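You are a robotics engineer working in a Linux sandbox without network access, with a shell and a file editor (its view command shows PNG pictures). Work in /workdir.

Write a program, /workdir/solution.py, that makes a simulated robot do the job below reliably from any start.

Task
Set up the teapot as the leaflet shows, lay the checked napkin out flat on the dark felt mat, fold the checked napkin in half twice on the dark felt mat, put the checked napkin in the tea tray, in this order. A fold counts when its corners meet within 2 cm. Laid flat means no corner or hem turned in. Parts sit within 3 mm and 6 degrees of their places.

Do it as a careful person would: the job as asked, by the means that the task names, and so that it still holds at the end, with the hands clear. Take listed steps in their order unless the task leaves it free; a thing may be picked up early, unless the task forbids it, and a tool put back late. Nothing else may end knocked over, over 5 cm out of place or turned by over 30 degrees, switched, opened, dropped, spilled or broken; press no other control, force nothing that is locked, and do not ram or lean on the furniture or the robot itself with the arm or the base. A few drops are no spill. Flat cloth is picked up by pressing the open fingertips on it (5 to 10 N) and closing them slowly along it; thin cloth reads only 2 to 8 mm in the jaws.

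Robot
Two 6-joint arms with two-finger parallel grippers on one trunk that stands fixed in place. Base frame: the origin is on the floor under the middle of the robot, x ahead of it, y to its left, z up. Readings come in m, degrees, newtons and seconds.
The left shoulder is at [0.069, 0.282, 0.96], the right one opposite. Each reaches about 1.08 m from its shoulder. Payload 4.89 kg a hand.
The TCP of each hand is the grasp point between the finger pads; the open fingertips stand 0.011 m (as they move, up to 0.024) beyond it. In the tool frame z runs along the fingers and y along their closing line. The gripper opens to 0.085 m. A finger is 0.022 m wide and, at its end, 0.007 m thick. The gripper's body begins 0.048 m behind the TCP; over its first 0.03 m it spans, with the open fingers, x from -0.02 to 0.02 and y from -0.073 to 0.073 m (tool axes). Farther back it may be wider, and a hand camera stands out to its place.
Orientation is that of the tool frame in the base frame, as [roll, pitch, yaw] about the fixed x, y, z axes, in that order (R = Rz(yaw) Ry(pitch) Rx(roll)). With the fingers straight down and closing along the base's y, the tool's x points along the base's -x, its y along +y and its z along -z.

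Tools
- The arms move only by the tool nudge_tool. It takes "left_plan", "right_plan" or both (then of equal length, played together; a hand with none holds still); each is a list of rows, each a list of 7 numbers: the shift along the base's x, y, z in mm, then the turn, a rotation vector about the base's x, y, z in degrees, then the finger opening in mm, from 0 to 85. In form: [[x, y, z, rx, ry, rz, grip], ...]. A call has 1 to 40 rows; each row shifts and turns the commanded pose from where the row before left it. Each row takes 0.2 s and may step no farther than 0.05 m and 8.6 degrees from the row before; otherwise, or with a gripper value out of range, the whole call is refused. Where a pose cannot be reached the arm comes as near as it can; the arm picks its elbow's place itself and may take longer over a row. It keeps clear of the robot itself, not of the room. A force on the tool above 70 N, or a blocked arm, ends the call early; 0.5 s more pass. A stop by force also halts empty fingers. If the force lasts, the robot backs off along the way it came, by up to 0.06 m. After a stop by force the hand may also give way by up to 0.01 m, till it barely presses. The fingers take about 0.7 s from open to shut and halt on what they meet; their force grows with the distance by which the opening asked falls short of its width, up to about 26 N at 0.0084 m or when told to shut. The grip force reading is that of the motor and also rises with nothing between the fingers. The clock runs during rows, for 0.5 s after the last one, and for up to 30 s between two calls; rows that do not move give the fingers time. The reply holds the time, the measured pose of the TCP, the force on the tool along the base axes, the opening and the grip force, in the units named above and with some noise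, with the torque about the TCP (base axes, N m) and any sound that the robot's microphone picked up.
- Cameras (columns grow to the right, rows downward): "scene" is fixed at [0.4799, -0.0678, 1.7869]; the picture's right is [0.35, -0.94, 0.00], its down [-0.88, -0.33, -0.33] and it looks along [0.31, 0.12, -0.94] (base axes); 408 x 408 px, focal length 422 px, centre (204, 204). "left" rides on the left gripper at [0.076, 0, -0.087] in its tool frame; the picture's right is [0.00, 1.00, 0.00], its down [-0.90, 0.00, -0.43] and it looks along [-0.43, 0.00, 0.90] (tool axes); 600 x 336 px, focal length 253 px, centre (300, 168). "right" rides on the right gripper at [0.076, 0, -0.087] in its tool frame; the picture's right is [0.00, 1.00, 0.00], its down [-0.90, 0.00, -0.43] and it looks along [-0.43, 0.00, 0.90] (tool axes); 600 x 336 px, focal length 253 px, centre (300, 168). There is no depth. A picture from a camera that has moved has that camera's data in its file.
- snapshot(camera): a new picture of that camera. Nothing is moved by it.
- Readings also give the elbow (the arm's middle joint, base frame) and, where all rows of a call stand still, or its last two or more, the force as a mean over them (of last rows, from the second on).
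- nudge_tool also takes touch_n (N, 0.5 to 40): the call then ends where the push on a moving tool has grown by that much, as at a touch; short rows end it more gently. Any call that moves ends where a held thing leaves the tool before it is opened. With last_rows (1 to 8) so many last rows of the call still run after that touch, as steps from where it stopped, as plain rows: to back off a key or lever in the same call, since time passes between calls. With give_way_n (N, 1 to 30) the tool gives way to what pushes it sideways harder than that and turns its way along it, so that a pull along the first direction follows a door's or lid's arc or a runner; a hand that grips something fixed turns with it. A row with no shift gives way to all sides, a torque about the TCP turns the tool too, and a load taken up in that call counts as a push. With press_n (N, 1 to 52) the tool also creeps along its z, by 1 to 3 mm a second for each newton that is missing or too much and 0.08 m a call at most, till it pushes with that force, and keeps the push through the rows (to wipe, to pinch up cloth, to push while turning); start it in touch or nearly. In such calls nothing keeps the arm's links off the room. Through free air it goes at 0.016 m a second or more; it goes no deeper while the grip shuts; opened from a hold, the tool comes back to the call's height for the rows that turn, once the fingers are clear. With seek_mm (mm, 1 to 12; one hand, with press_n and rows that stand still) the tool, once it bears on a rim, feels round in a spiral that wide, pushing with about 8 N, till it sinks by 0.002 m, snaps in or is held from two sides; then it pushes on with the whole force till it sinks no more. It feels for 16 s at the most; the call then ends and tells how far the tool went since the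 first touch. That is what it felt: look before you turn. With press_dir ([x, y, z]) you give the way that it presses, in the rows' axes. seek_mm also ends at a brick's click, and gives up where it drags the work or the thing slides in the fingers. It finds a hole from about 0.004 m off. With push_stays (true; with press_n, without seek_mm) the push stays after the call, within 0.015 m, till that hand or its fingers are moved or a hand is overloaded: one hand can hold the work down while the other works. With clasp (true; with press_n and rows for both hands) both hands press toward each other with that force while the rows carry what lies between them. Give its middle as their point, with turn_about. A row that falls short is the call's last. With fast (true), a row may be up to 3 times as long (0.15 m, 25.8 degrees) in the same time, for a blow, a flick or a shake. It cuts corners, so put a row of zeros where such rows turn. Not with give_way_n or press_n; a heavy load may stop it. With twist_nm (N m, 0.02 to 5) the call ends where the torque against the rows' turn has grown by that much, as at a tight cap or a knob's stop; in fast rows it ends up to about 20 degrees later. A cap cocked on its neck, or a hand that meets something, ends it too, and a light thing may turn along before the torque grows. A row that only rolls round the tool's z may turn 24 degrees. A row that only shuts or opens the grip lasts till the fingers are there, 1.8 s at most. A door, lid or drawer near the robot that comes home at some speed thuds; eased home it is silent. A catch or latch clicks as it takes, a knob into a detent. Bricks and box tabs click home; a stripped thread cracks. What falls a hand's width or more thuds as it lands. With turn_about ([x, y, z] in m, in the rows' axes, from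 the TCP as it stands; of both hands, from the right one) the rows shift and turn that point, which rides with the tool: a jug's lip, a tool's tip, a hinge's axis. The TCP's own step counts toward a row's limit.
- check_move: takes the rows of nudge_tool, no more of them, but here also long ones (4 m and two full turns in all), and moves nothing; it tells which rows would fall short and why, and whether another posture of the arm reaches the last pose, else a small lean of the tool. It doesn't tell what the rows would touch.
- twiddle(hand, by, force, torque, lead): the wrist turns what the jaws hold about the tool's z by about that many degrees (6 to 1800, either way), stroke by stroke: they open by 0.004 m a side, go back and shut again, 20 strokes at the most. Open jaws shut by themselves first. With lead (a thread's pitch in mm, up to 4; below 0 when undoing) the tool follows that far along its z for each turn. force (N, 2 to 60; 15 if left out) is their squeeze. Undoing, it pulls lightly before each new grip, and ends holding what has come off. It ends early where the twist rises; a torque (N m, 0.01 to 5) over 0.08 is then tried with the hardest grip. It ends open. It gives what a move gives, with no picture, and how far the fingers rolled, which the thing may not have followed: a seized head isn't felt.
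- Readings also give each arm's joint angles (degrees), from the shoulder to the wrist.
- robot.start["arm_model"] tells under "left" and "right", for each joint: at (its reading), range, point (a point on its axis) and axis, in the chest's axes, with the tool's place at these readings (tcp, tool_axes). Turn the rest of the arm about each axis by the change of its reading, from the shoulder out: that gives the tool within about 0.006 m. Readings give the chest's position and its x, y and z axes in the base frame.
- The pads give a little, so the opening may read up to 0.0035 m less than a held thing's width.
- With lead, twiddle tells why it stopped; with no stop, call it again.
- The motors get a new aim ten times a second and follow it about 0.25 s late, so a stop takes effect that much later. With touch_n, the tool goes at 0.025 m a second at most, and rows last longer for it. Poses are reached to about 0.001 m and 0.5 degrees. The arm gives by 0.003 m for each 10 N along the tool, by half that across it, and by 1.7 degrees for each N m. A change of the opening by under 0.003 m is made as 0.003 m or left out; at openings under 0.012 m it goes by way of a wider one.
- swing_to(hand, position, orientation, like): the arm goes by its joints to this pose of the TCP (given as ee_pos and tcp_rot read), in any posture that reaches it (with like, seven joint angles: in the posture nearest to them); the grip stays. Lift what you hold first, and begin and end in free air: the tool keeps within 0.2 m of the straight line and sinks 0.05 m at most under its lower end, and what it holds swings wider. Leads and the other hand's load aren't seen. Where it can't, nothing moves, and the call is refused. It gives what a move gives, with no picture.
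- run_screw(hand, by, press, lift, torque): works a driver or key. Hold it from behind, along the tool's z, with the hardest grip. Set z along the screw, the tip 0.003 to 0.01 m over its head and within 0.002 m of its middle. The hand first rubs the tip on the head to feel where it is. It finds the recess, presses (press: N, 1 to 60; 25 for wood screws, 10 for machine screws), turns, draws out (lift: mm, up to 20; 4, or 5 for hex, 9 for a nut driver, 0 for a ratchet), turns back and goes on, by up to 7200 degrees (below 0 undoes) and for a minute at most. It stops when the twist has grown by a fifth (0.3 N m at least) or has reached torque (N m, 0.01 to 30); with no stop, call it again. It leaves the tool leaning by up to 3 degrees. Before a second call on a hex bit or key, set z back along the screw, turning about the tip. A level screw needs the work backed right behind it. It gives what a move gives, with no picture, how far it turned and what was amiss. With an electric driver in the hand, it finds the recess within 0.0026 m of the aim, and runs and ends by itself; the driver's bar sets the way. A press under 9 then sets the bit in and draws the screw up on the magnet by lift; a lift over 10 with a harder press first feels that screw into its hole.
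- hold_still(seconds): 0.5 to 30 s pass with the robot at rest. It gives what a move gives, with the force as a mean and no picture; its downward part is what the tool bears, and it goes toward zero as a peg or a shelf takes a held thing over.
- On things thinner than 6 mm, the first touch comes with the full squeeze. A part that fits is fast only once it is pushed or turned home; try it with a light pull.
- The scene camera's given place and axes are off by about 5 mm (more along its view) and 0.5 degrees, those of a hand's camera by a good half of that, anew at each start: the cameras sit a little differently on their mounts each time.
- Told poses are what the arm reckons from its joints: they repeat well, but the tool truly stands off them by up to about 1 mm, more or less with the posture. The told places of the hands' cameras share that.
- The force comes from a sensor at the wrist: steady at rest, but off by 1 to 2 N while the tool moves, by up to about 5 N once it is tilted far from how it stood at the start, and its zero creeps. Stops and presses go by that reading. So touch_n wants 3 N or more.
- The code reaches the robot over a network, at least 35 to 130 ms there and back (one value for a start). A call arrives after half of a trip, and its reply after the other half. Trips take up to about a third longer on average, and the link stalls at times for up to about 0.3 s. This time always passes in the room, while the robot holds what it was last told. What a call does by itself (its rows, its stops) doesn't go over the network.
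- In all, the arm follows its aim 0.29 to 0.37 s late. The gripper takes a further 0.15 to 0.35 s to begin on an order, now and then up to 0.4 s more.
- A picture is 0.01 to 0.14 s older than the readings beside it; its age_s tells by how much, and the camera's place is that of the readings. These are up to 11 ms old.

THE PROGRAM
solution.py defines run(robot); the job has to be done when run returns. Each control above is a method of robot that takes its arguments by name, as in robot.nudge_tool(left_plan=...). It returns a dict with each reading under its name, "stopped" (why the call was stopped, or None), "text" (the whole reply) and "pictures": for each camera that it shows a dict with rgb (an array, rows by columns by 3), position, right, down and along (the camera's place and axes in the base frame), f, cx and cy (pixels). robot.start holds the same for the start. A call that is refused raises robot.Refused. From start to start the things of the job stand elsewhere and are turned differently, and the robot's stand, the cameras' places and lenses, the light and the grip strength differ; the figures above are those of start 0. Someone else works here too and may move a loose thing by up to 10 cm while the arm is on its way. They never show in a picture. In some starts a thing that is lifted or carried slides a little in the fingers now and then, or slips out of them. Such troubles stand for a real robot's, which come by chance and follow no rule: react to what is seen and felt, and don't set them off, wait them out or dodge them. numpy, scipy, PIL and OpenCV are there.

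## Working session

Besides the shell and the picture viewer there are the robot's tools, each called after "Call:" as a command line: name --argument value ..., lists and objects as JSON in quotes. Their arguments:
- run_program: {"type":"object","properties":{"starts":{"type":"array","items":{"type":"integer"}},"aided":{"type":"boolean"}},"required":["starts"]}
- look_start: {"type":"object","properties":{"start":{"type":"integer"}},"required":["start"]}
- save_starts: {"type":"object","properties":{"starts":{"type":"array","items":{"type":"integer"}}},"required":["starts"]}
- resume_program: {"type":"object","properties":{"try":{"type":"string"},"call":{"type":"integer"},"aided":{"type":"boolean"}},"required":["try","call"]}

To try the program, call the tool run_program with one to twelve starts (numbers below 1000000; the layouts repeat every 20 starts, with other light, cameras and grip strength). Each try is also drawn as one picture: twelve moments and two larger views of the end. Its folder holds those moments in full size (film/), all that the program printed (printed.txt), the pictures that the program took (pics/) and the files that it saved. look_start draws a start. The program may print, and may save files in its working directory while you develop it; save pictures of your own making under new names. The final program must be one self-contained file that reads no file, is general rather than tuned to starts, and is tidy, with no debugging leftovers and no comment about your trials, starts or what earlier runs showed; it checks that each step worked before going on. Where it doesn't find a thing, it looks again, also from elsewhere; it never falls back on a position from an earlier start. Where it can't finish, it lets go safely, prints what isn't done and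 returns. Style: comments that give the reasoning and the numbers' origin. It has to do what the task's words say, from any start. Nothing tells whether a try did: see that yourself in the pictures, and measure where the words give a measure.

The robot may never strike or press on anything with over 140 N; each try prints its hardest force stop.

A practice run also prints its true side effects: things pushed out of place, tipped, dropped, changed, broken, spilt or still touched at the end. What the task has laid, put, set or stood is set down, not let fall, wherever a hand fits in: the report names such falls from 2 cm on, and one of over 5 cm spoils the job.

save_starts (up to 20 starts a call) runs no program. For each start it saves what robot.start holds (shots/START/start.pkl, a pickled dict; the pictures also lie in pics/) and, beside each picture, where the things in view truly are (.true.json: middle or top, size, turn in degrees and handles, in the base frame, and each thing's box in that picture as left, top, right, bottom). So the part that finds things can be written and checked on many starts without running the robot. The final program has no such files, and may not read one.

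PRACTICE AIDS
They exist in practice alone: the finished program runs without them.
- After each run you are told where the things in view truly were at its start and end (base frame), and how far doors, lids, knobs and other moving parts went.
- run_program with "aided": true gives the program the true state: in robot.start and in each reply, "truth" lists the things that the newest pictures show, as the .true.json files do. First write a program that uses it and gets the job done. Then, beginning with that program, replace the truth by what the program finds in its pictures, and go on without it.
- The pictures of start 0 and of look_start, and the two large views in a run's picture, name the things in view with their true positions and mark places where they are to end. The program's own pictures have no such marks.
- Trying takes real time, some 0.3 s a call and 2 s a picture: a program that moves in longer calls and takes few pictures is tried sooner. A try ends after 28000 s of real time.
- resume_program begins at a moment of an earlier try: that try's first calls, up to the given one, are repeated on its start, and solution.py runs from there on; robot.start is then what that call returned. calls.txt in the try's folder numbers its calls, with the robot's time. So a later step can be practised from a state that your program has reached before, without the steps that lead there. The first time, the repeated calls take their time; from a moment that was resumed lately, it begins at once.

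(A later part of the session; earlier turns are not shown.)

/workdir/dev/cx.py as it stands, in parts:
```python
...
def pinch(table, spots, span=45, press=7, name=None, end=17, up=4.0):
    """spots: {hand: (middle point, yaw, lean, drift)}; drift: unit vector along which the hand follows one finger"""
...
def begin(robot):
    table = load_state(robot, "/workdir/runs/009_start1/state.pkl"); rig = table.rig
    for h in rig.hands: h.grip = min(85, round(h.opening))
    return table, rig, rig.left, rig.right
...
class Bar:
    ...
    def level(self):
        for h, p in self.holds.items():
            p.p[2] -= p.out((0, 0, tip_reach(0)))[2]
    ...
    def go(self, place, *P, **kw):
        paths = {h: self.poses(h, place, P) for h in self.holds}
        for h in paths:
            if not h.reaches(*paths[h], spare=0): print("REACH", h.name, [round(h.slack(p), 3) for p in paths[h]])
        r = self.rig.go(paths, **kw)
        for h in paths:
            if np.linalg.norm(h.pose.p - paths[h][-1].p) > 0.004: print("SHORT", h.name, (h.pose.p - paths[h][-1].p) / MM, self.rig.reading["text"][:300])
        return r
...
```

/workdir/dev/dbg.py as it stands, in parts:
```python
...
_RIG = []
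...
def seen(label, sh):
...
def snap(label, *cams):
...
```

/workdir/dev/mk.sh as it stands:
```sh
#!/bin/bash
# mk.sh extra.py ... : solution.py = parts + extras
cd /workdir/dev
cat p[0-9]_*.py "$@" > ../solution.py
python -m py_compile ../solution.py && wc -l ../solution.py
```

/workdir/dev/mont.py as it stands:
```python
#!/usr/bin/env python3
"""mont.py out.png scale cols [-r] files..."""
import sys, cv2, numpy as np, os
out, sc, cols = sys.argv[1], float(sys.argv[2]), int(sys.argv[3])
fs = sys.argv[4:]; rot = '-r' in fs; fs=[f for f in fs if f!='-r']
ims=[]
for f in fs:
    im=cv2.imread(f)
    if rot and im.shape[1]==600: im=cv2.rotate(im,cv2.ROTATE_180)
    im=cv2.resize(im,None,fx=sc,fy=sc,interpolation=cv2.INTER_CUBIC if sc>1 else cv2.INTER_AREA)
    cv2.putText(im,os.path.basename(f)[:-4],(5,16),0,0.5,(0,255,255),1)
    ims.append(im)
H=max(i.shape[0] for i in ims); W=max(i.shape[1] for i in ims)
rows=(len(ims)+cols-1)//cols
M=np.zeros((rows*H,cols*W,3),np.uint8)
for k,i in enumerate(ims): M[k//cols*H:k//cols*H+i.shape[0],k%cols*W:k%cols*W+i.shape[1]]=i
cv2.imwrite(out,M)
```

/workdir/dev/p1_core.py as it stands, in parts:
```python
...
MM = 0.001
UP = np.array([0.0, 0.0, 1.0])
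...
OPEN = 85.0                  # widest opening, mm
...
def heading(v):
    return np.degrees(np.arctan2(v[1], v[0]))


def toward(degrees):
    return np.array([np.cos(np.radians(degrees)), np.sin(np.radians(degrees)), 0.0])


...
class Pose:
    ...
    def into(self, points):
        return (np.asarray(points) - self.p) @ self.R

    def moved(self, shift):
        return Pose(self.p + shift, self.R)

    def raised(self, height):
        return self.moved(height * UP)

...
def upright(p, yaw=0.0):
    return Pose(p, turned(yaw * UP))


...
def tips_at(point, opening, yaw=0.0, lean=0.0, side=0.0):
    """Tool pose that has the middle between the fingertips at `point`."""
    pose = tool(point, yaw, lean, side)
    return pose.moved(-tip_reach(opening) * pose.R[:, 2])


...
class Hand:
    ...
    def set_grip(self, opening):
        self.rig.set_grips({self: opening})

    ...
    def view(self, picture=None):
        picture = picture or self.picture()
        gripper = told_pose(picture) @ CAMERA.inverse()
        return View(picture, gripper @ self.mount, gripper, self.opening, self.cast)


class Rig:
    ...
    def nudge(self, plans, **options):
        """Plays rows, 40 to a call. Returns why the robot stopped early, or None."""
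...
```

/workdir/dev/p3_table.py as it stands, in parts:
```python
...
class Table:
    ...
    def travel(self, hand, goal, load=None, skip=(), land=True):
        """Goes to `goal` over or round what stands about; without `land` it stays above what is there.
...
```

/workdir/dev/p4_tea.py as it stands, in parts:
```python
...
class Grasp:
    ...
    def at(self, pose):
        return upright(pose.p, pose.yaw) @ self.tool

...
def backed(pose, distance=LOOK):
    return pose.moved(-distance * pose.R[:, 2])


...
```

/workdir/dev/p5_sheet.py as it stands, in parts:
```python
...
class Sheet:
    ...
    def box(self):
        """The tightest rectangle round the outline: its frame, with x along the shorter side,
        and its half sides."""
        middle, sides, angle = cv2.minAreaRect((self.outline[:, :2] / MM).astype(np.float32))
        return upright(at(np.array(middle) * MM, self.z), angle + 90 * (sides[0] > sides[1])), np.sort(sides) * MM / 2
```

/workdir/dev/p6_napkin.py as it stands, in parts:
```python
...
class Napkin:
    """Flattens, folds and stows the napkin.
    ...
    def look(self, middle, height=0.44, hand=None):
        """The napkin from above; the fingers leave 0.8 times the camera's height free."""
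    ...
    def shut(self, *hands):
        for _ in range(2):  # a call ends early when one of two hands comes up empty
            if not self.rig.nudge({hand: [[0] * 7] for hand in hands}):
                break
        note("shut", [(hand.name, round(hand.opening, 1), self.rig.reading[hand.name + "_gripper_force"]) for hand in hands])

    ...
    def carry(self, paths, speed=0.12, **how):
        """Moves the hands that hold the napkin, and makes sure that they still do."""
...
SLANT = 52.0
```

View /workdir/v/a.png

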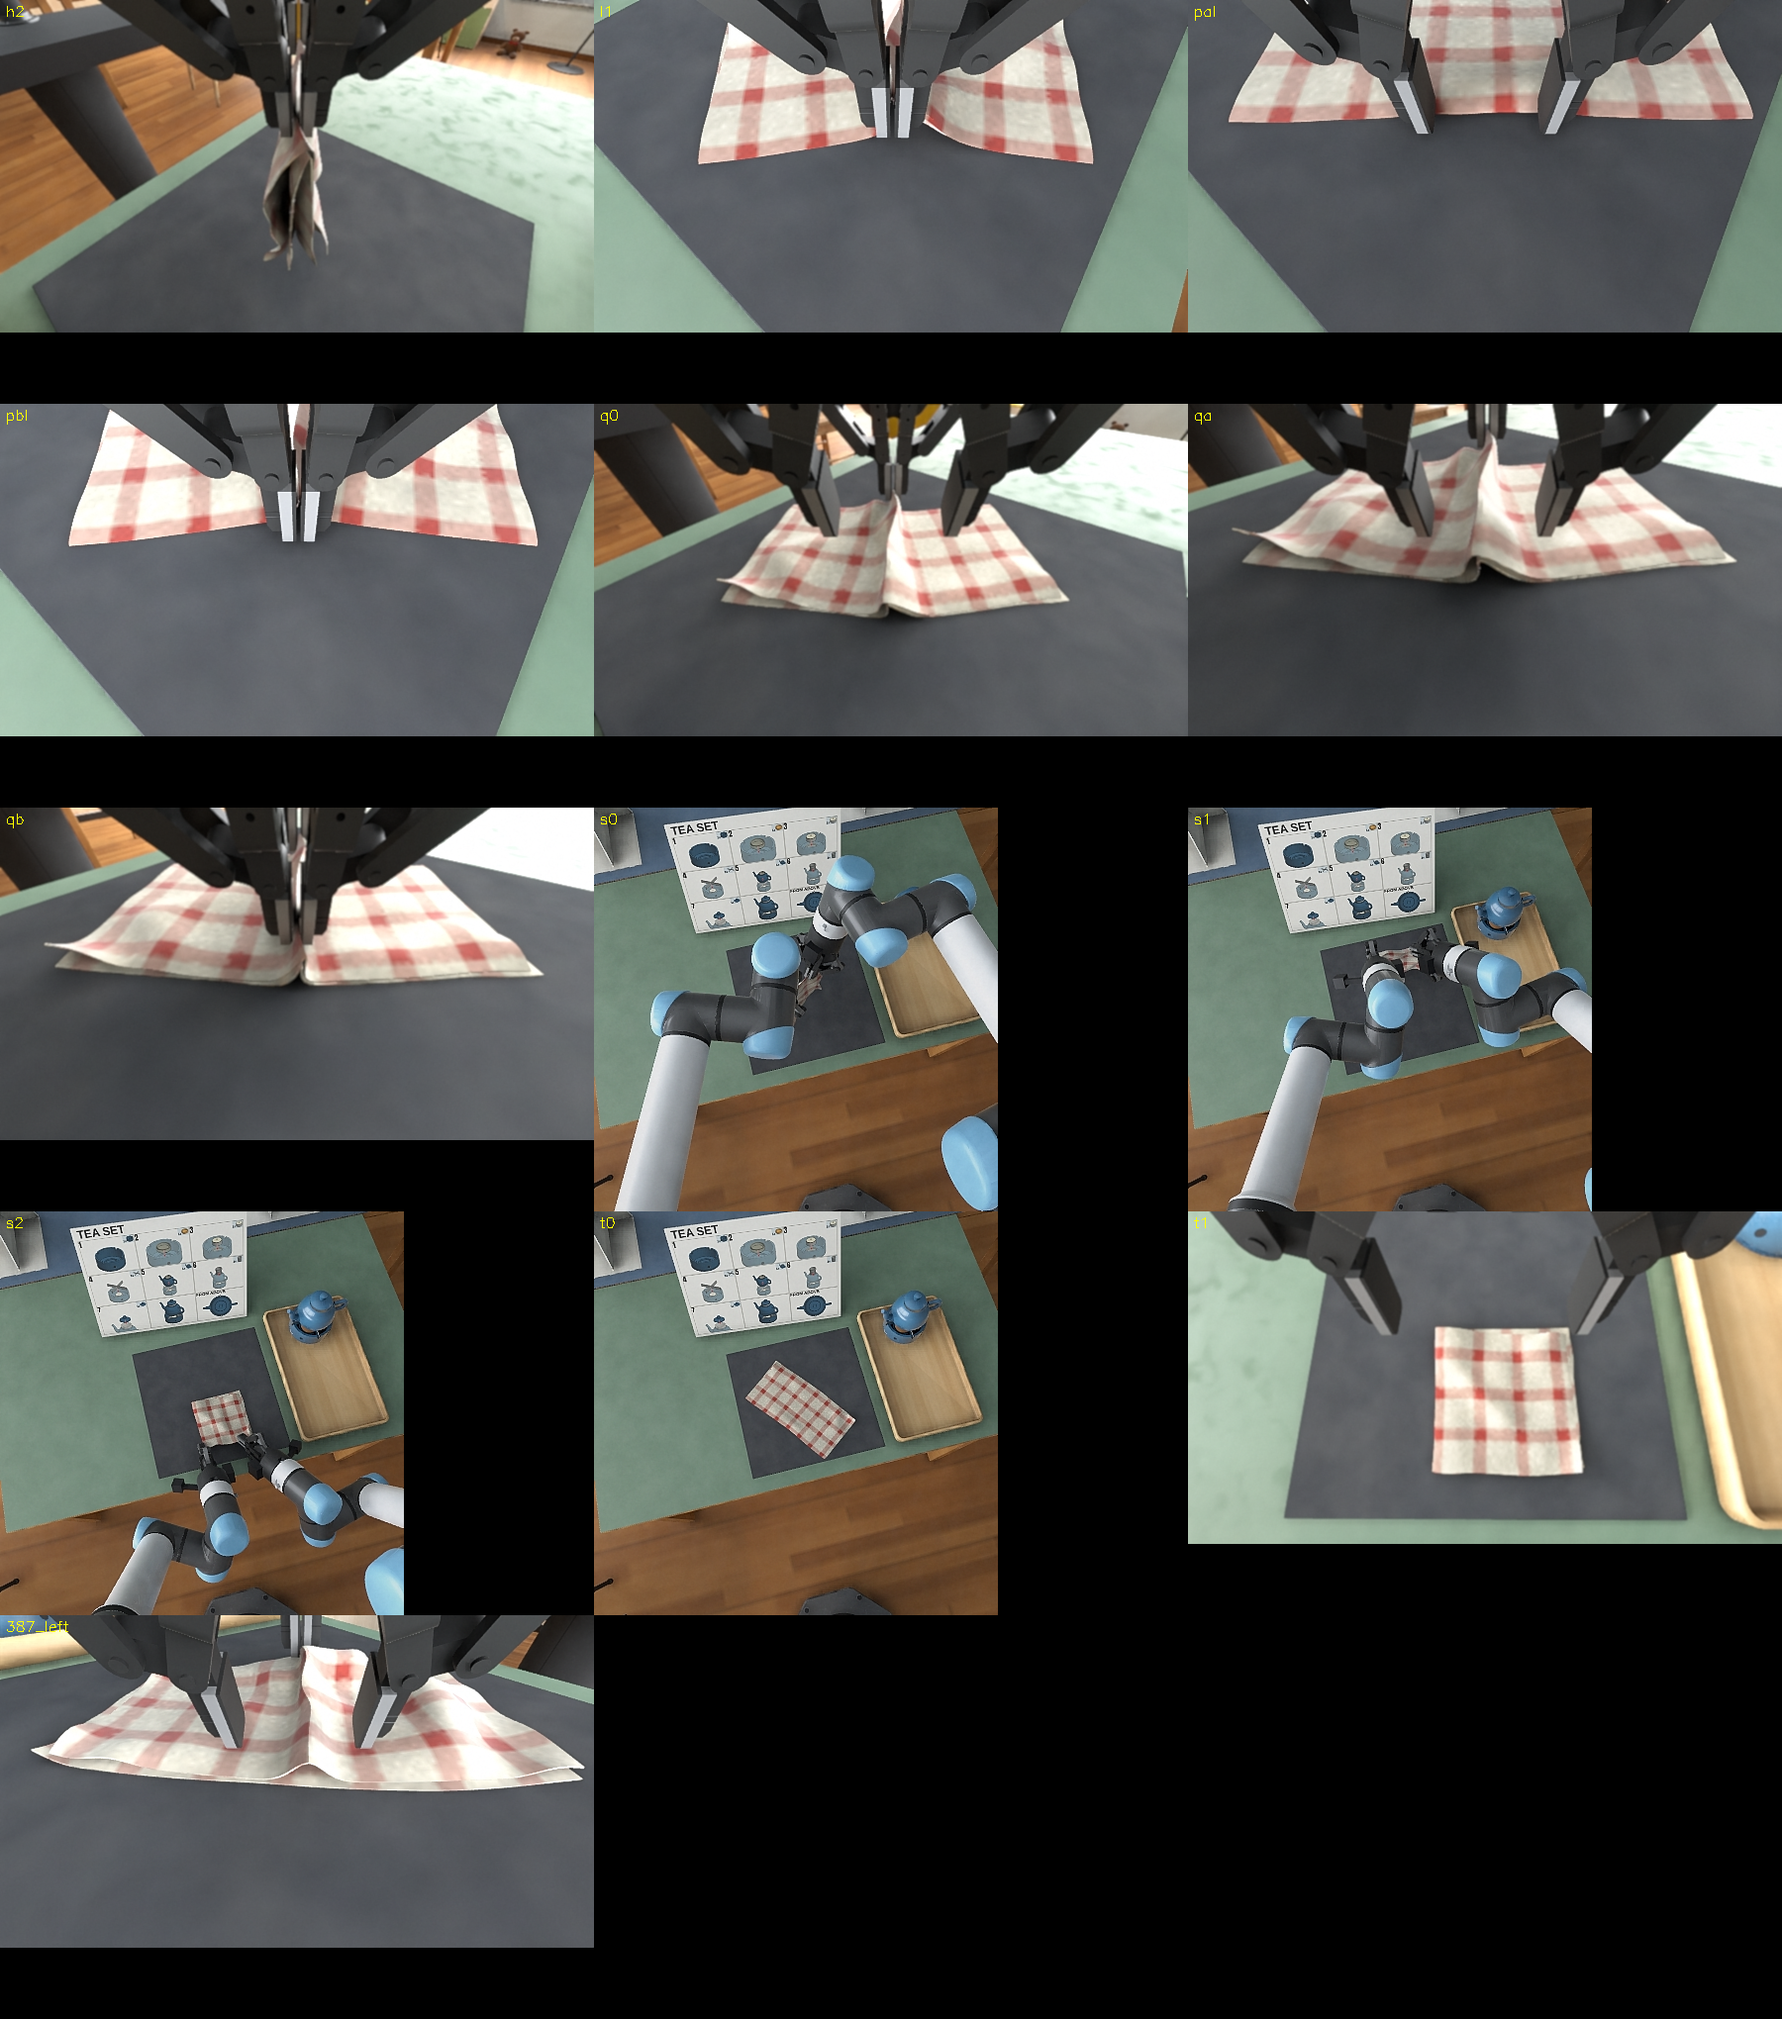

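```bash
cd /workdir/dev; cat > c26.py <<'E'
def trial(n, inset, lean, span, press, lift=0.04):
    table, rig = n.table, n.rig; L, R = n.hands
    sheet = n.look(n.mat.p + (-0.015, 0.02, 0), 0.36)
    frame, half = sheet.box()
    across = frame.R[:, 0] * np.sign(frame.R[:, 0] @ toward(SLANT))
    edge = frame.p - half[0] * across
    R.grip = OPEN
    table.travel(R, tips_at(edge + 0.08 * UP, span, heading(across), lean))
    close = n.sheet(R.view(), edge, 0.12, R); seen("close", close)
    q = upright(edge, heading(across)).into(close.outline)
    q = q[(np.abs(q[:, 0]) < 0.02) & (np.abs(np.abs(q[:, 1]) - span * MM / 2 + 0.005) < 0.012)]
    print("edge", np.percentile(q[:, 0], [0, 50, 100]) / MM)
    edge = edge + np.median(q[:, 0]) * across
    pose = tips_at(at(edge + inset * MM * across, table.level[R] + 11 * MM * np.sin(np.radians(lean))), span, heading(across), lean)
    n.pinch({R: pose}, span, press=press); snap("pinched", "right")
    low = R.pose
    n.carry({R: [low.raised(lift)]}, speed=0.06); snap("up", "right")
    n.carry({R: [low.raised(0.015)]}, speed=0.06); snap("down", "right")
    pose = tips_at(at(edge + 0.104 * across, table.level[L] + 0.01), 0, heading(-across), 20)
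    L.set_grip(55)
    table.travel(L, backed(pose, 0.06).moved(0.1 * toward(90)))
    L.go(backed(pose, 0.06)); snap("b", "left")
    L.go(pose, speed=0.08, rest=1); snap("b", "left")
    rig.nudge({L: [[0] * 6 + [width] for width in range(49, 12, -6)]})
    L.grip = 0
    n.shut(L); snap("b", "left")
def run(robot):
    table, rig, L, R = begin(robot)
    n = Napkin(table); _RIG[:] = [None, rig]
    try:
        trial(n, 14, 12, 52, 4)
    except (Stuck, Setback) as e:
        print("STUCK", e)
E
./mk.sh dbg.py cx.py c26.py; cat > last.sh <<'E'
#!/bin/bash
# last.sh scale cols : montage of the newest run
d=$(ls -d /workdir/runs/* | tail -1); cd $d; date; python /workdir/dev/mont.py /workdir/v/a.png ${1:-1} ${2:-5} $(ls [0-9][0-9]*.png | head -${3:-30})
E
chmod +x last.sh
```

```text
1996 ../solution.py
```

Call:
resume_program --try "038_start1" --call 326 --aided true

```text
start 1: the program ran to its end; ended at 619 s after 26 calls; force stops 0; side effects: wj napkin is still touched; picture: runs/039_start1/film.png
truly, at the start (base frame, m): tealight glass middle [0.716, -0.19, 0.749], turned 104.0 degrees; tealight middle [0.701, -0.1, 0.751], turned 128.0 degrees; warmer cross middle [0.724, 0.044, 0.75], turned -48.0 degrees; teapot middle [0.907, 0.044, 0.781], turned 112.0 degrees; tea infuser middle [0.791, -0.19, 0.773], turned -86.0 degrees; teapot lid middle [0.853, -0.113, 0.759], turned 176.0 degrees; checked napkin middle [0.797, 0.299, 0.758], its own corners [[0.742, 0.395, 0.757], [0.775, 0.283, 0.741], [0.828, 0.185, 0.741], [0.843, 0.395, 0.741]], 33% lying open; dark felt mat top [0.828, -0.03, 0.743], turned 180.0 degrees; tea tray top [0.843, -0.36, 0.746], turned 180.0 degrees; tea tray middle [0.843, -0.36, 0.752], turned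 -90.0 degrees
truly, at the end (base frame, m): tealight glass middle [0.97, -0.36, 0.758], turned 74.0 degrees; warmer cross middle [0.97, -0.361, 0.789], turned -90.0 degrees; teapot middle [0.97, -0.358, 0.834], turned -90.0 degrees; tea infuser middle [0.971, -0.359, 0.852], turned -100.0 degrees; teapot lid middle [0.972, -0.359, 0.891], turned 159.0 degrees; checked napkin middle [0.815, -0.012, 0.748], its own corners [[0.76, 0.107, 0.746], [0.757, 0.109, 0.744], [0.948, -0.041, 0.75], [0.937, -0.026, 0.744]], 44% lying open; dark felt mat top [0.828, -0.03, 0.743], turned 180.0 degrees; tea tray top [0.843, -0.36, 0.746], turned 180.0 degrees; tea set leaflet middle [1.158, 0.004, 0.873], turned -95.0 degrees; tea tray middle [0.843, -0.36, 0.752], turned -90.0 degrees; tea warmer middle [0.971, -0.36, 0.768], turned -90.0 degrees
01look t 578.2 open 0.52 top 0.762 K [[747, 129, 747], [754, 127, 744], [968, -47, 751], [964, -42, 748]] near 8.0 all 283.0
02close t 580.9 open 0.52 top 0.762 K [[747, 129, 747], [754, 127, 744], [968, -47, 751], [964, -42, 748]] near 8.0 all 283.0
edge [3.4003 4.0541 4.7408]
shut [('right', 2.0, 4.6)]
03pinched t 597.6 open 0.48 K [[742, 112, 750], [749, 118, 744], [959, -57, 751], [952, -53, 748]] tips [[419, 449, 985], [787, -50, 749]] w [16.0, 2.0]
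04up t 599.4 open 0.45 K [[747, 102, 748], [751, 108, 744], [951, -60, 750], [943, -54, 747]] tips [[419, 449, 985], [787, -50, 789]] w [16.0, 2.0]
05down t 601.0 open 0.46 K [[747, 104, 749], [751, 108, 744], [951, -60, 750], [943, -54, 747]] tips [[419, 449, 985], [787, -50, 764]] w [16.0, 2.0]
06b t 608.7 open 0.46 K [[747, 104, 749], [751, 108, 744], [951, -60, 750], [943, -54, 747]] tips [[855, 38, 812], [787, -51, 765]] w [55.2, 2.0]
07b t 610.5 open 0.46 K [[747, 104, 749], [751, 108, 744], [951, -60, 750], [943, -54, 747]] tips [[843, 22, 756], [787, -50, 764]] w [55.2, 2.0]
shut [('left', 2.8, 8.6)]
08b t 619.0 open 0.44 K [[760, 107, 746], [757, 109, 744], [948, -41, 750], [937, -26, 744]] tips [[842, 21, 752], [787, -50, 764]] w [2.8, 2.0]
```

```bash
/workdir/dev/last.sh 1.1 4
```

```text
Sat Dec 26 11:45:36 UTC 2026
```

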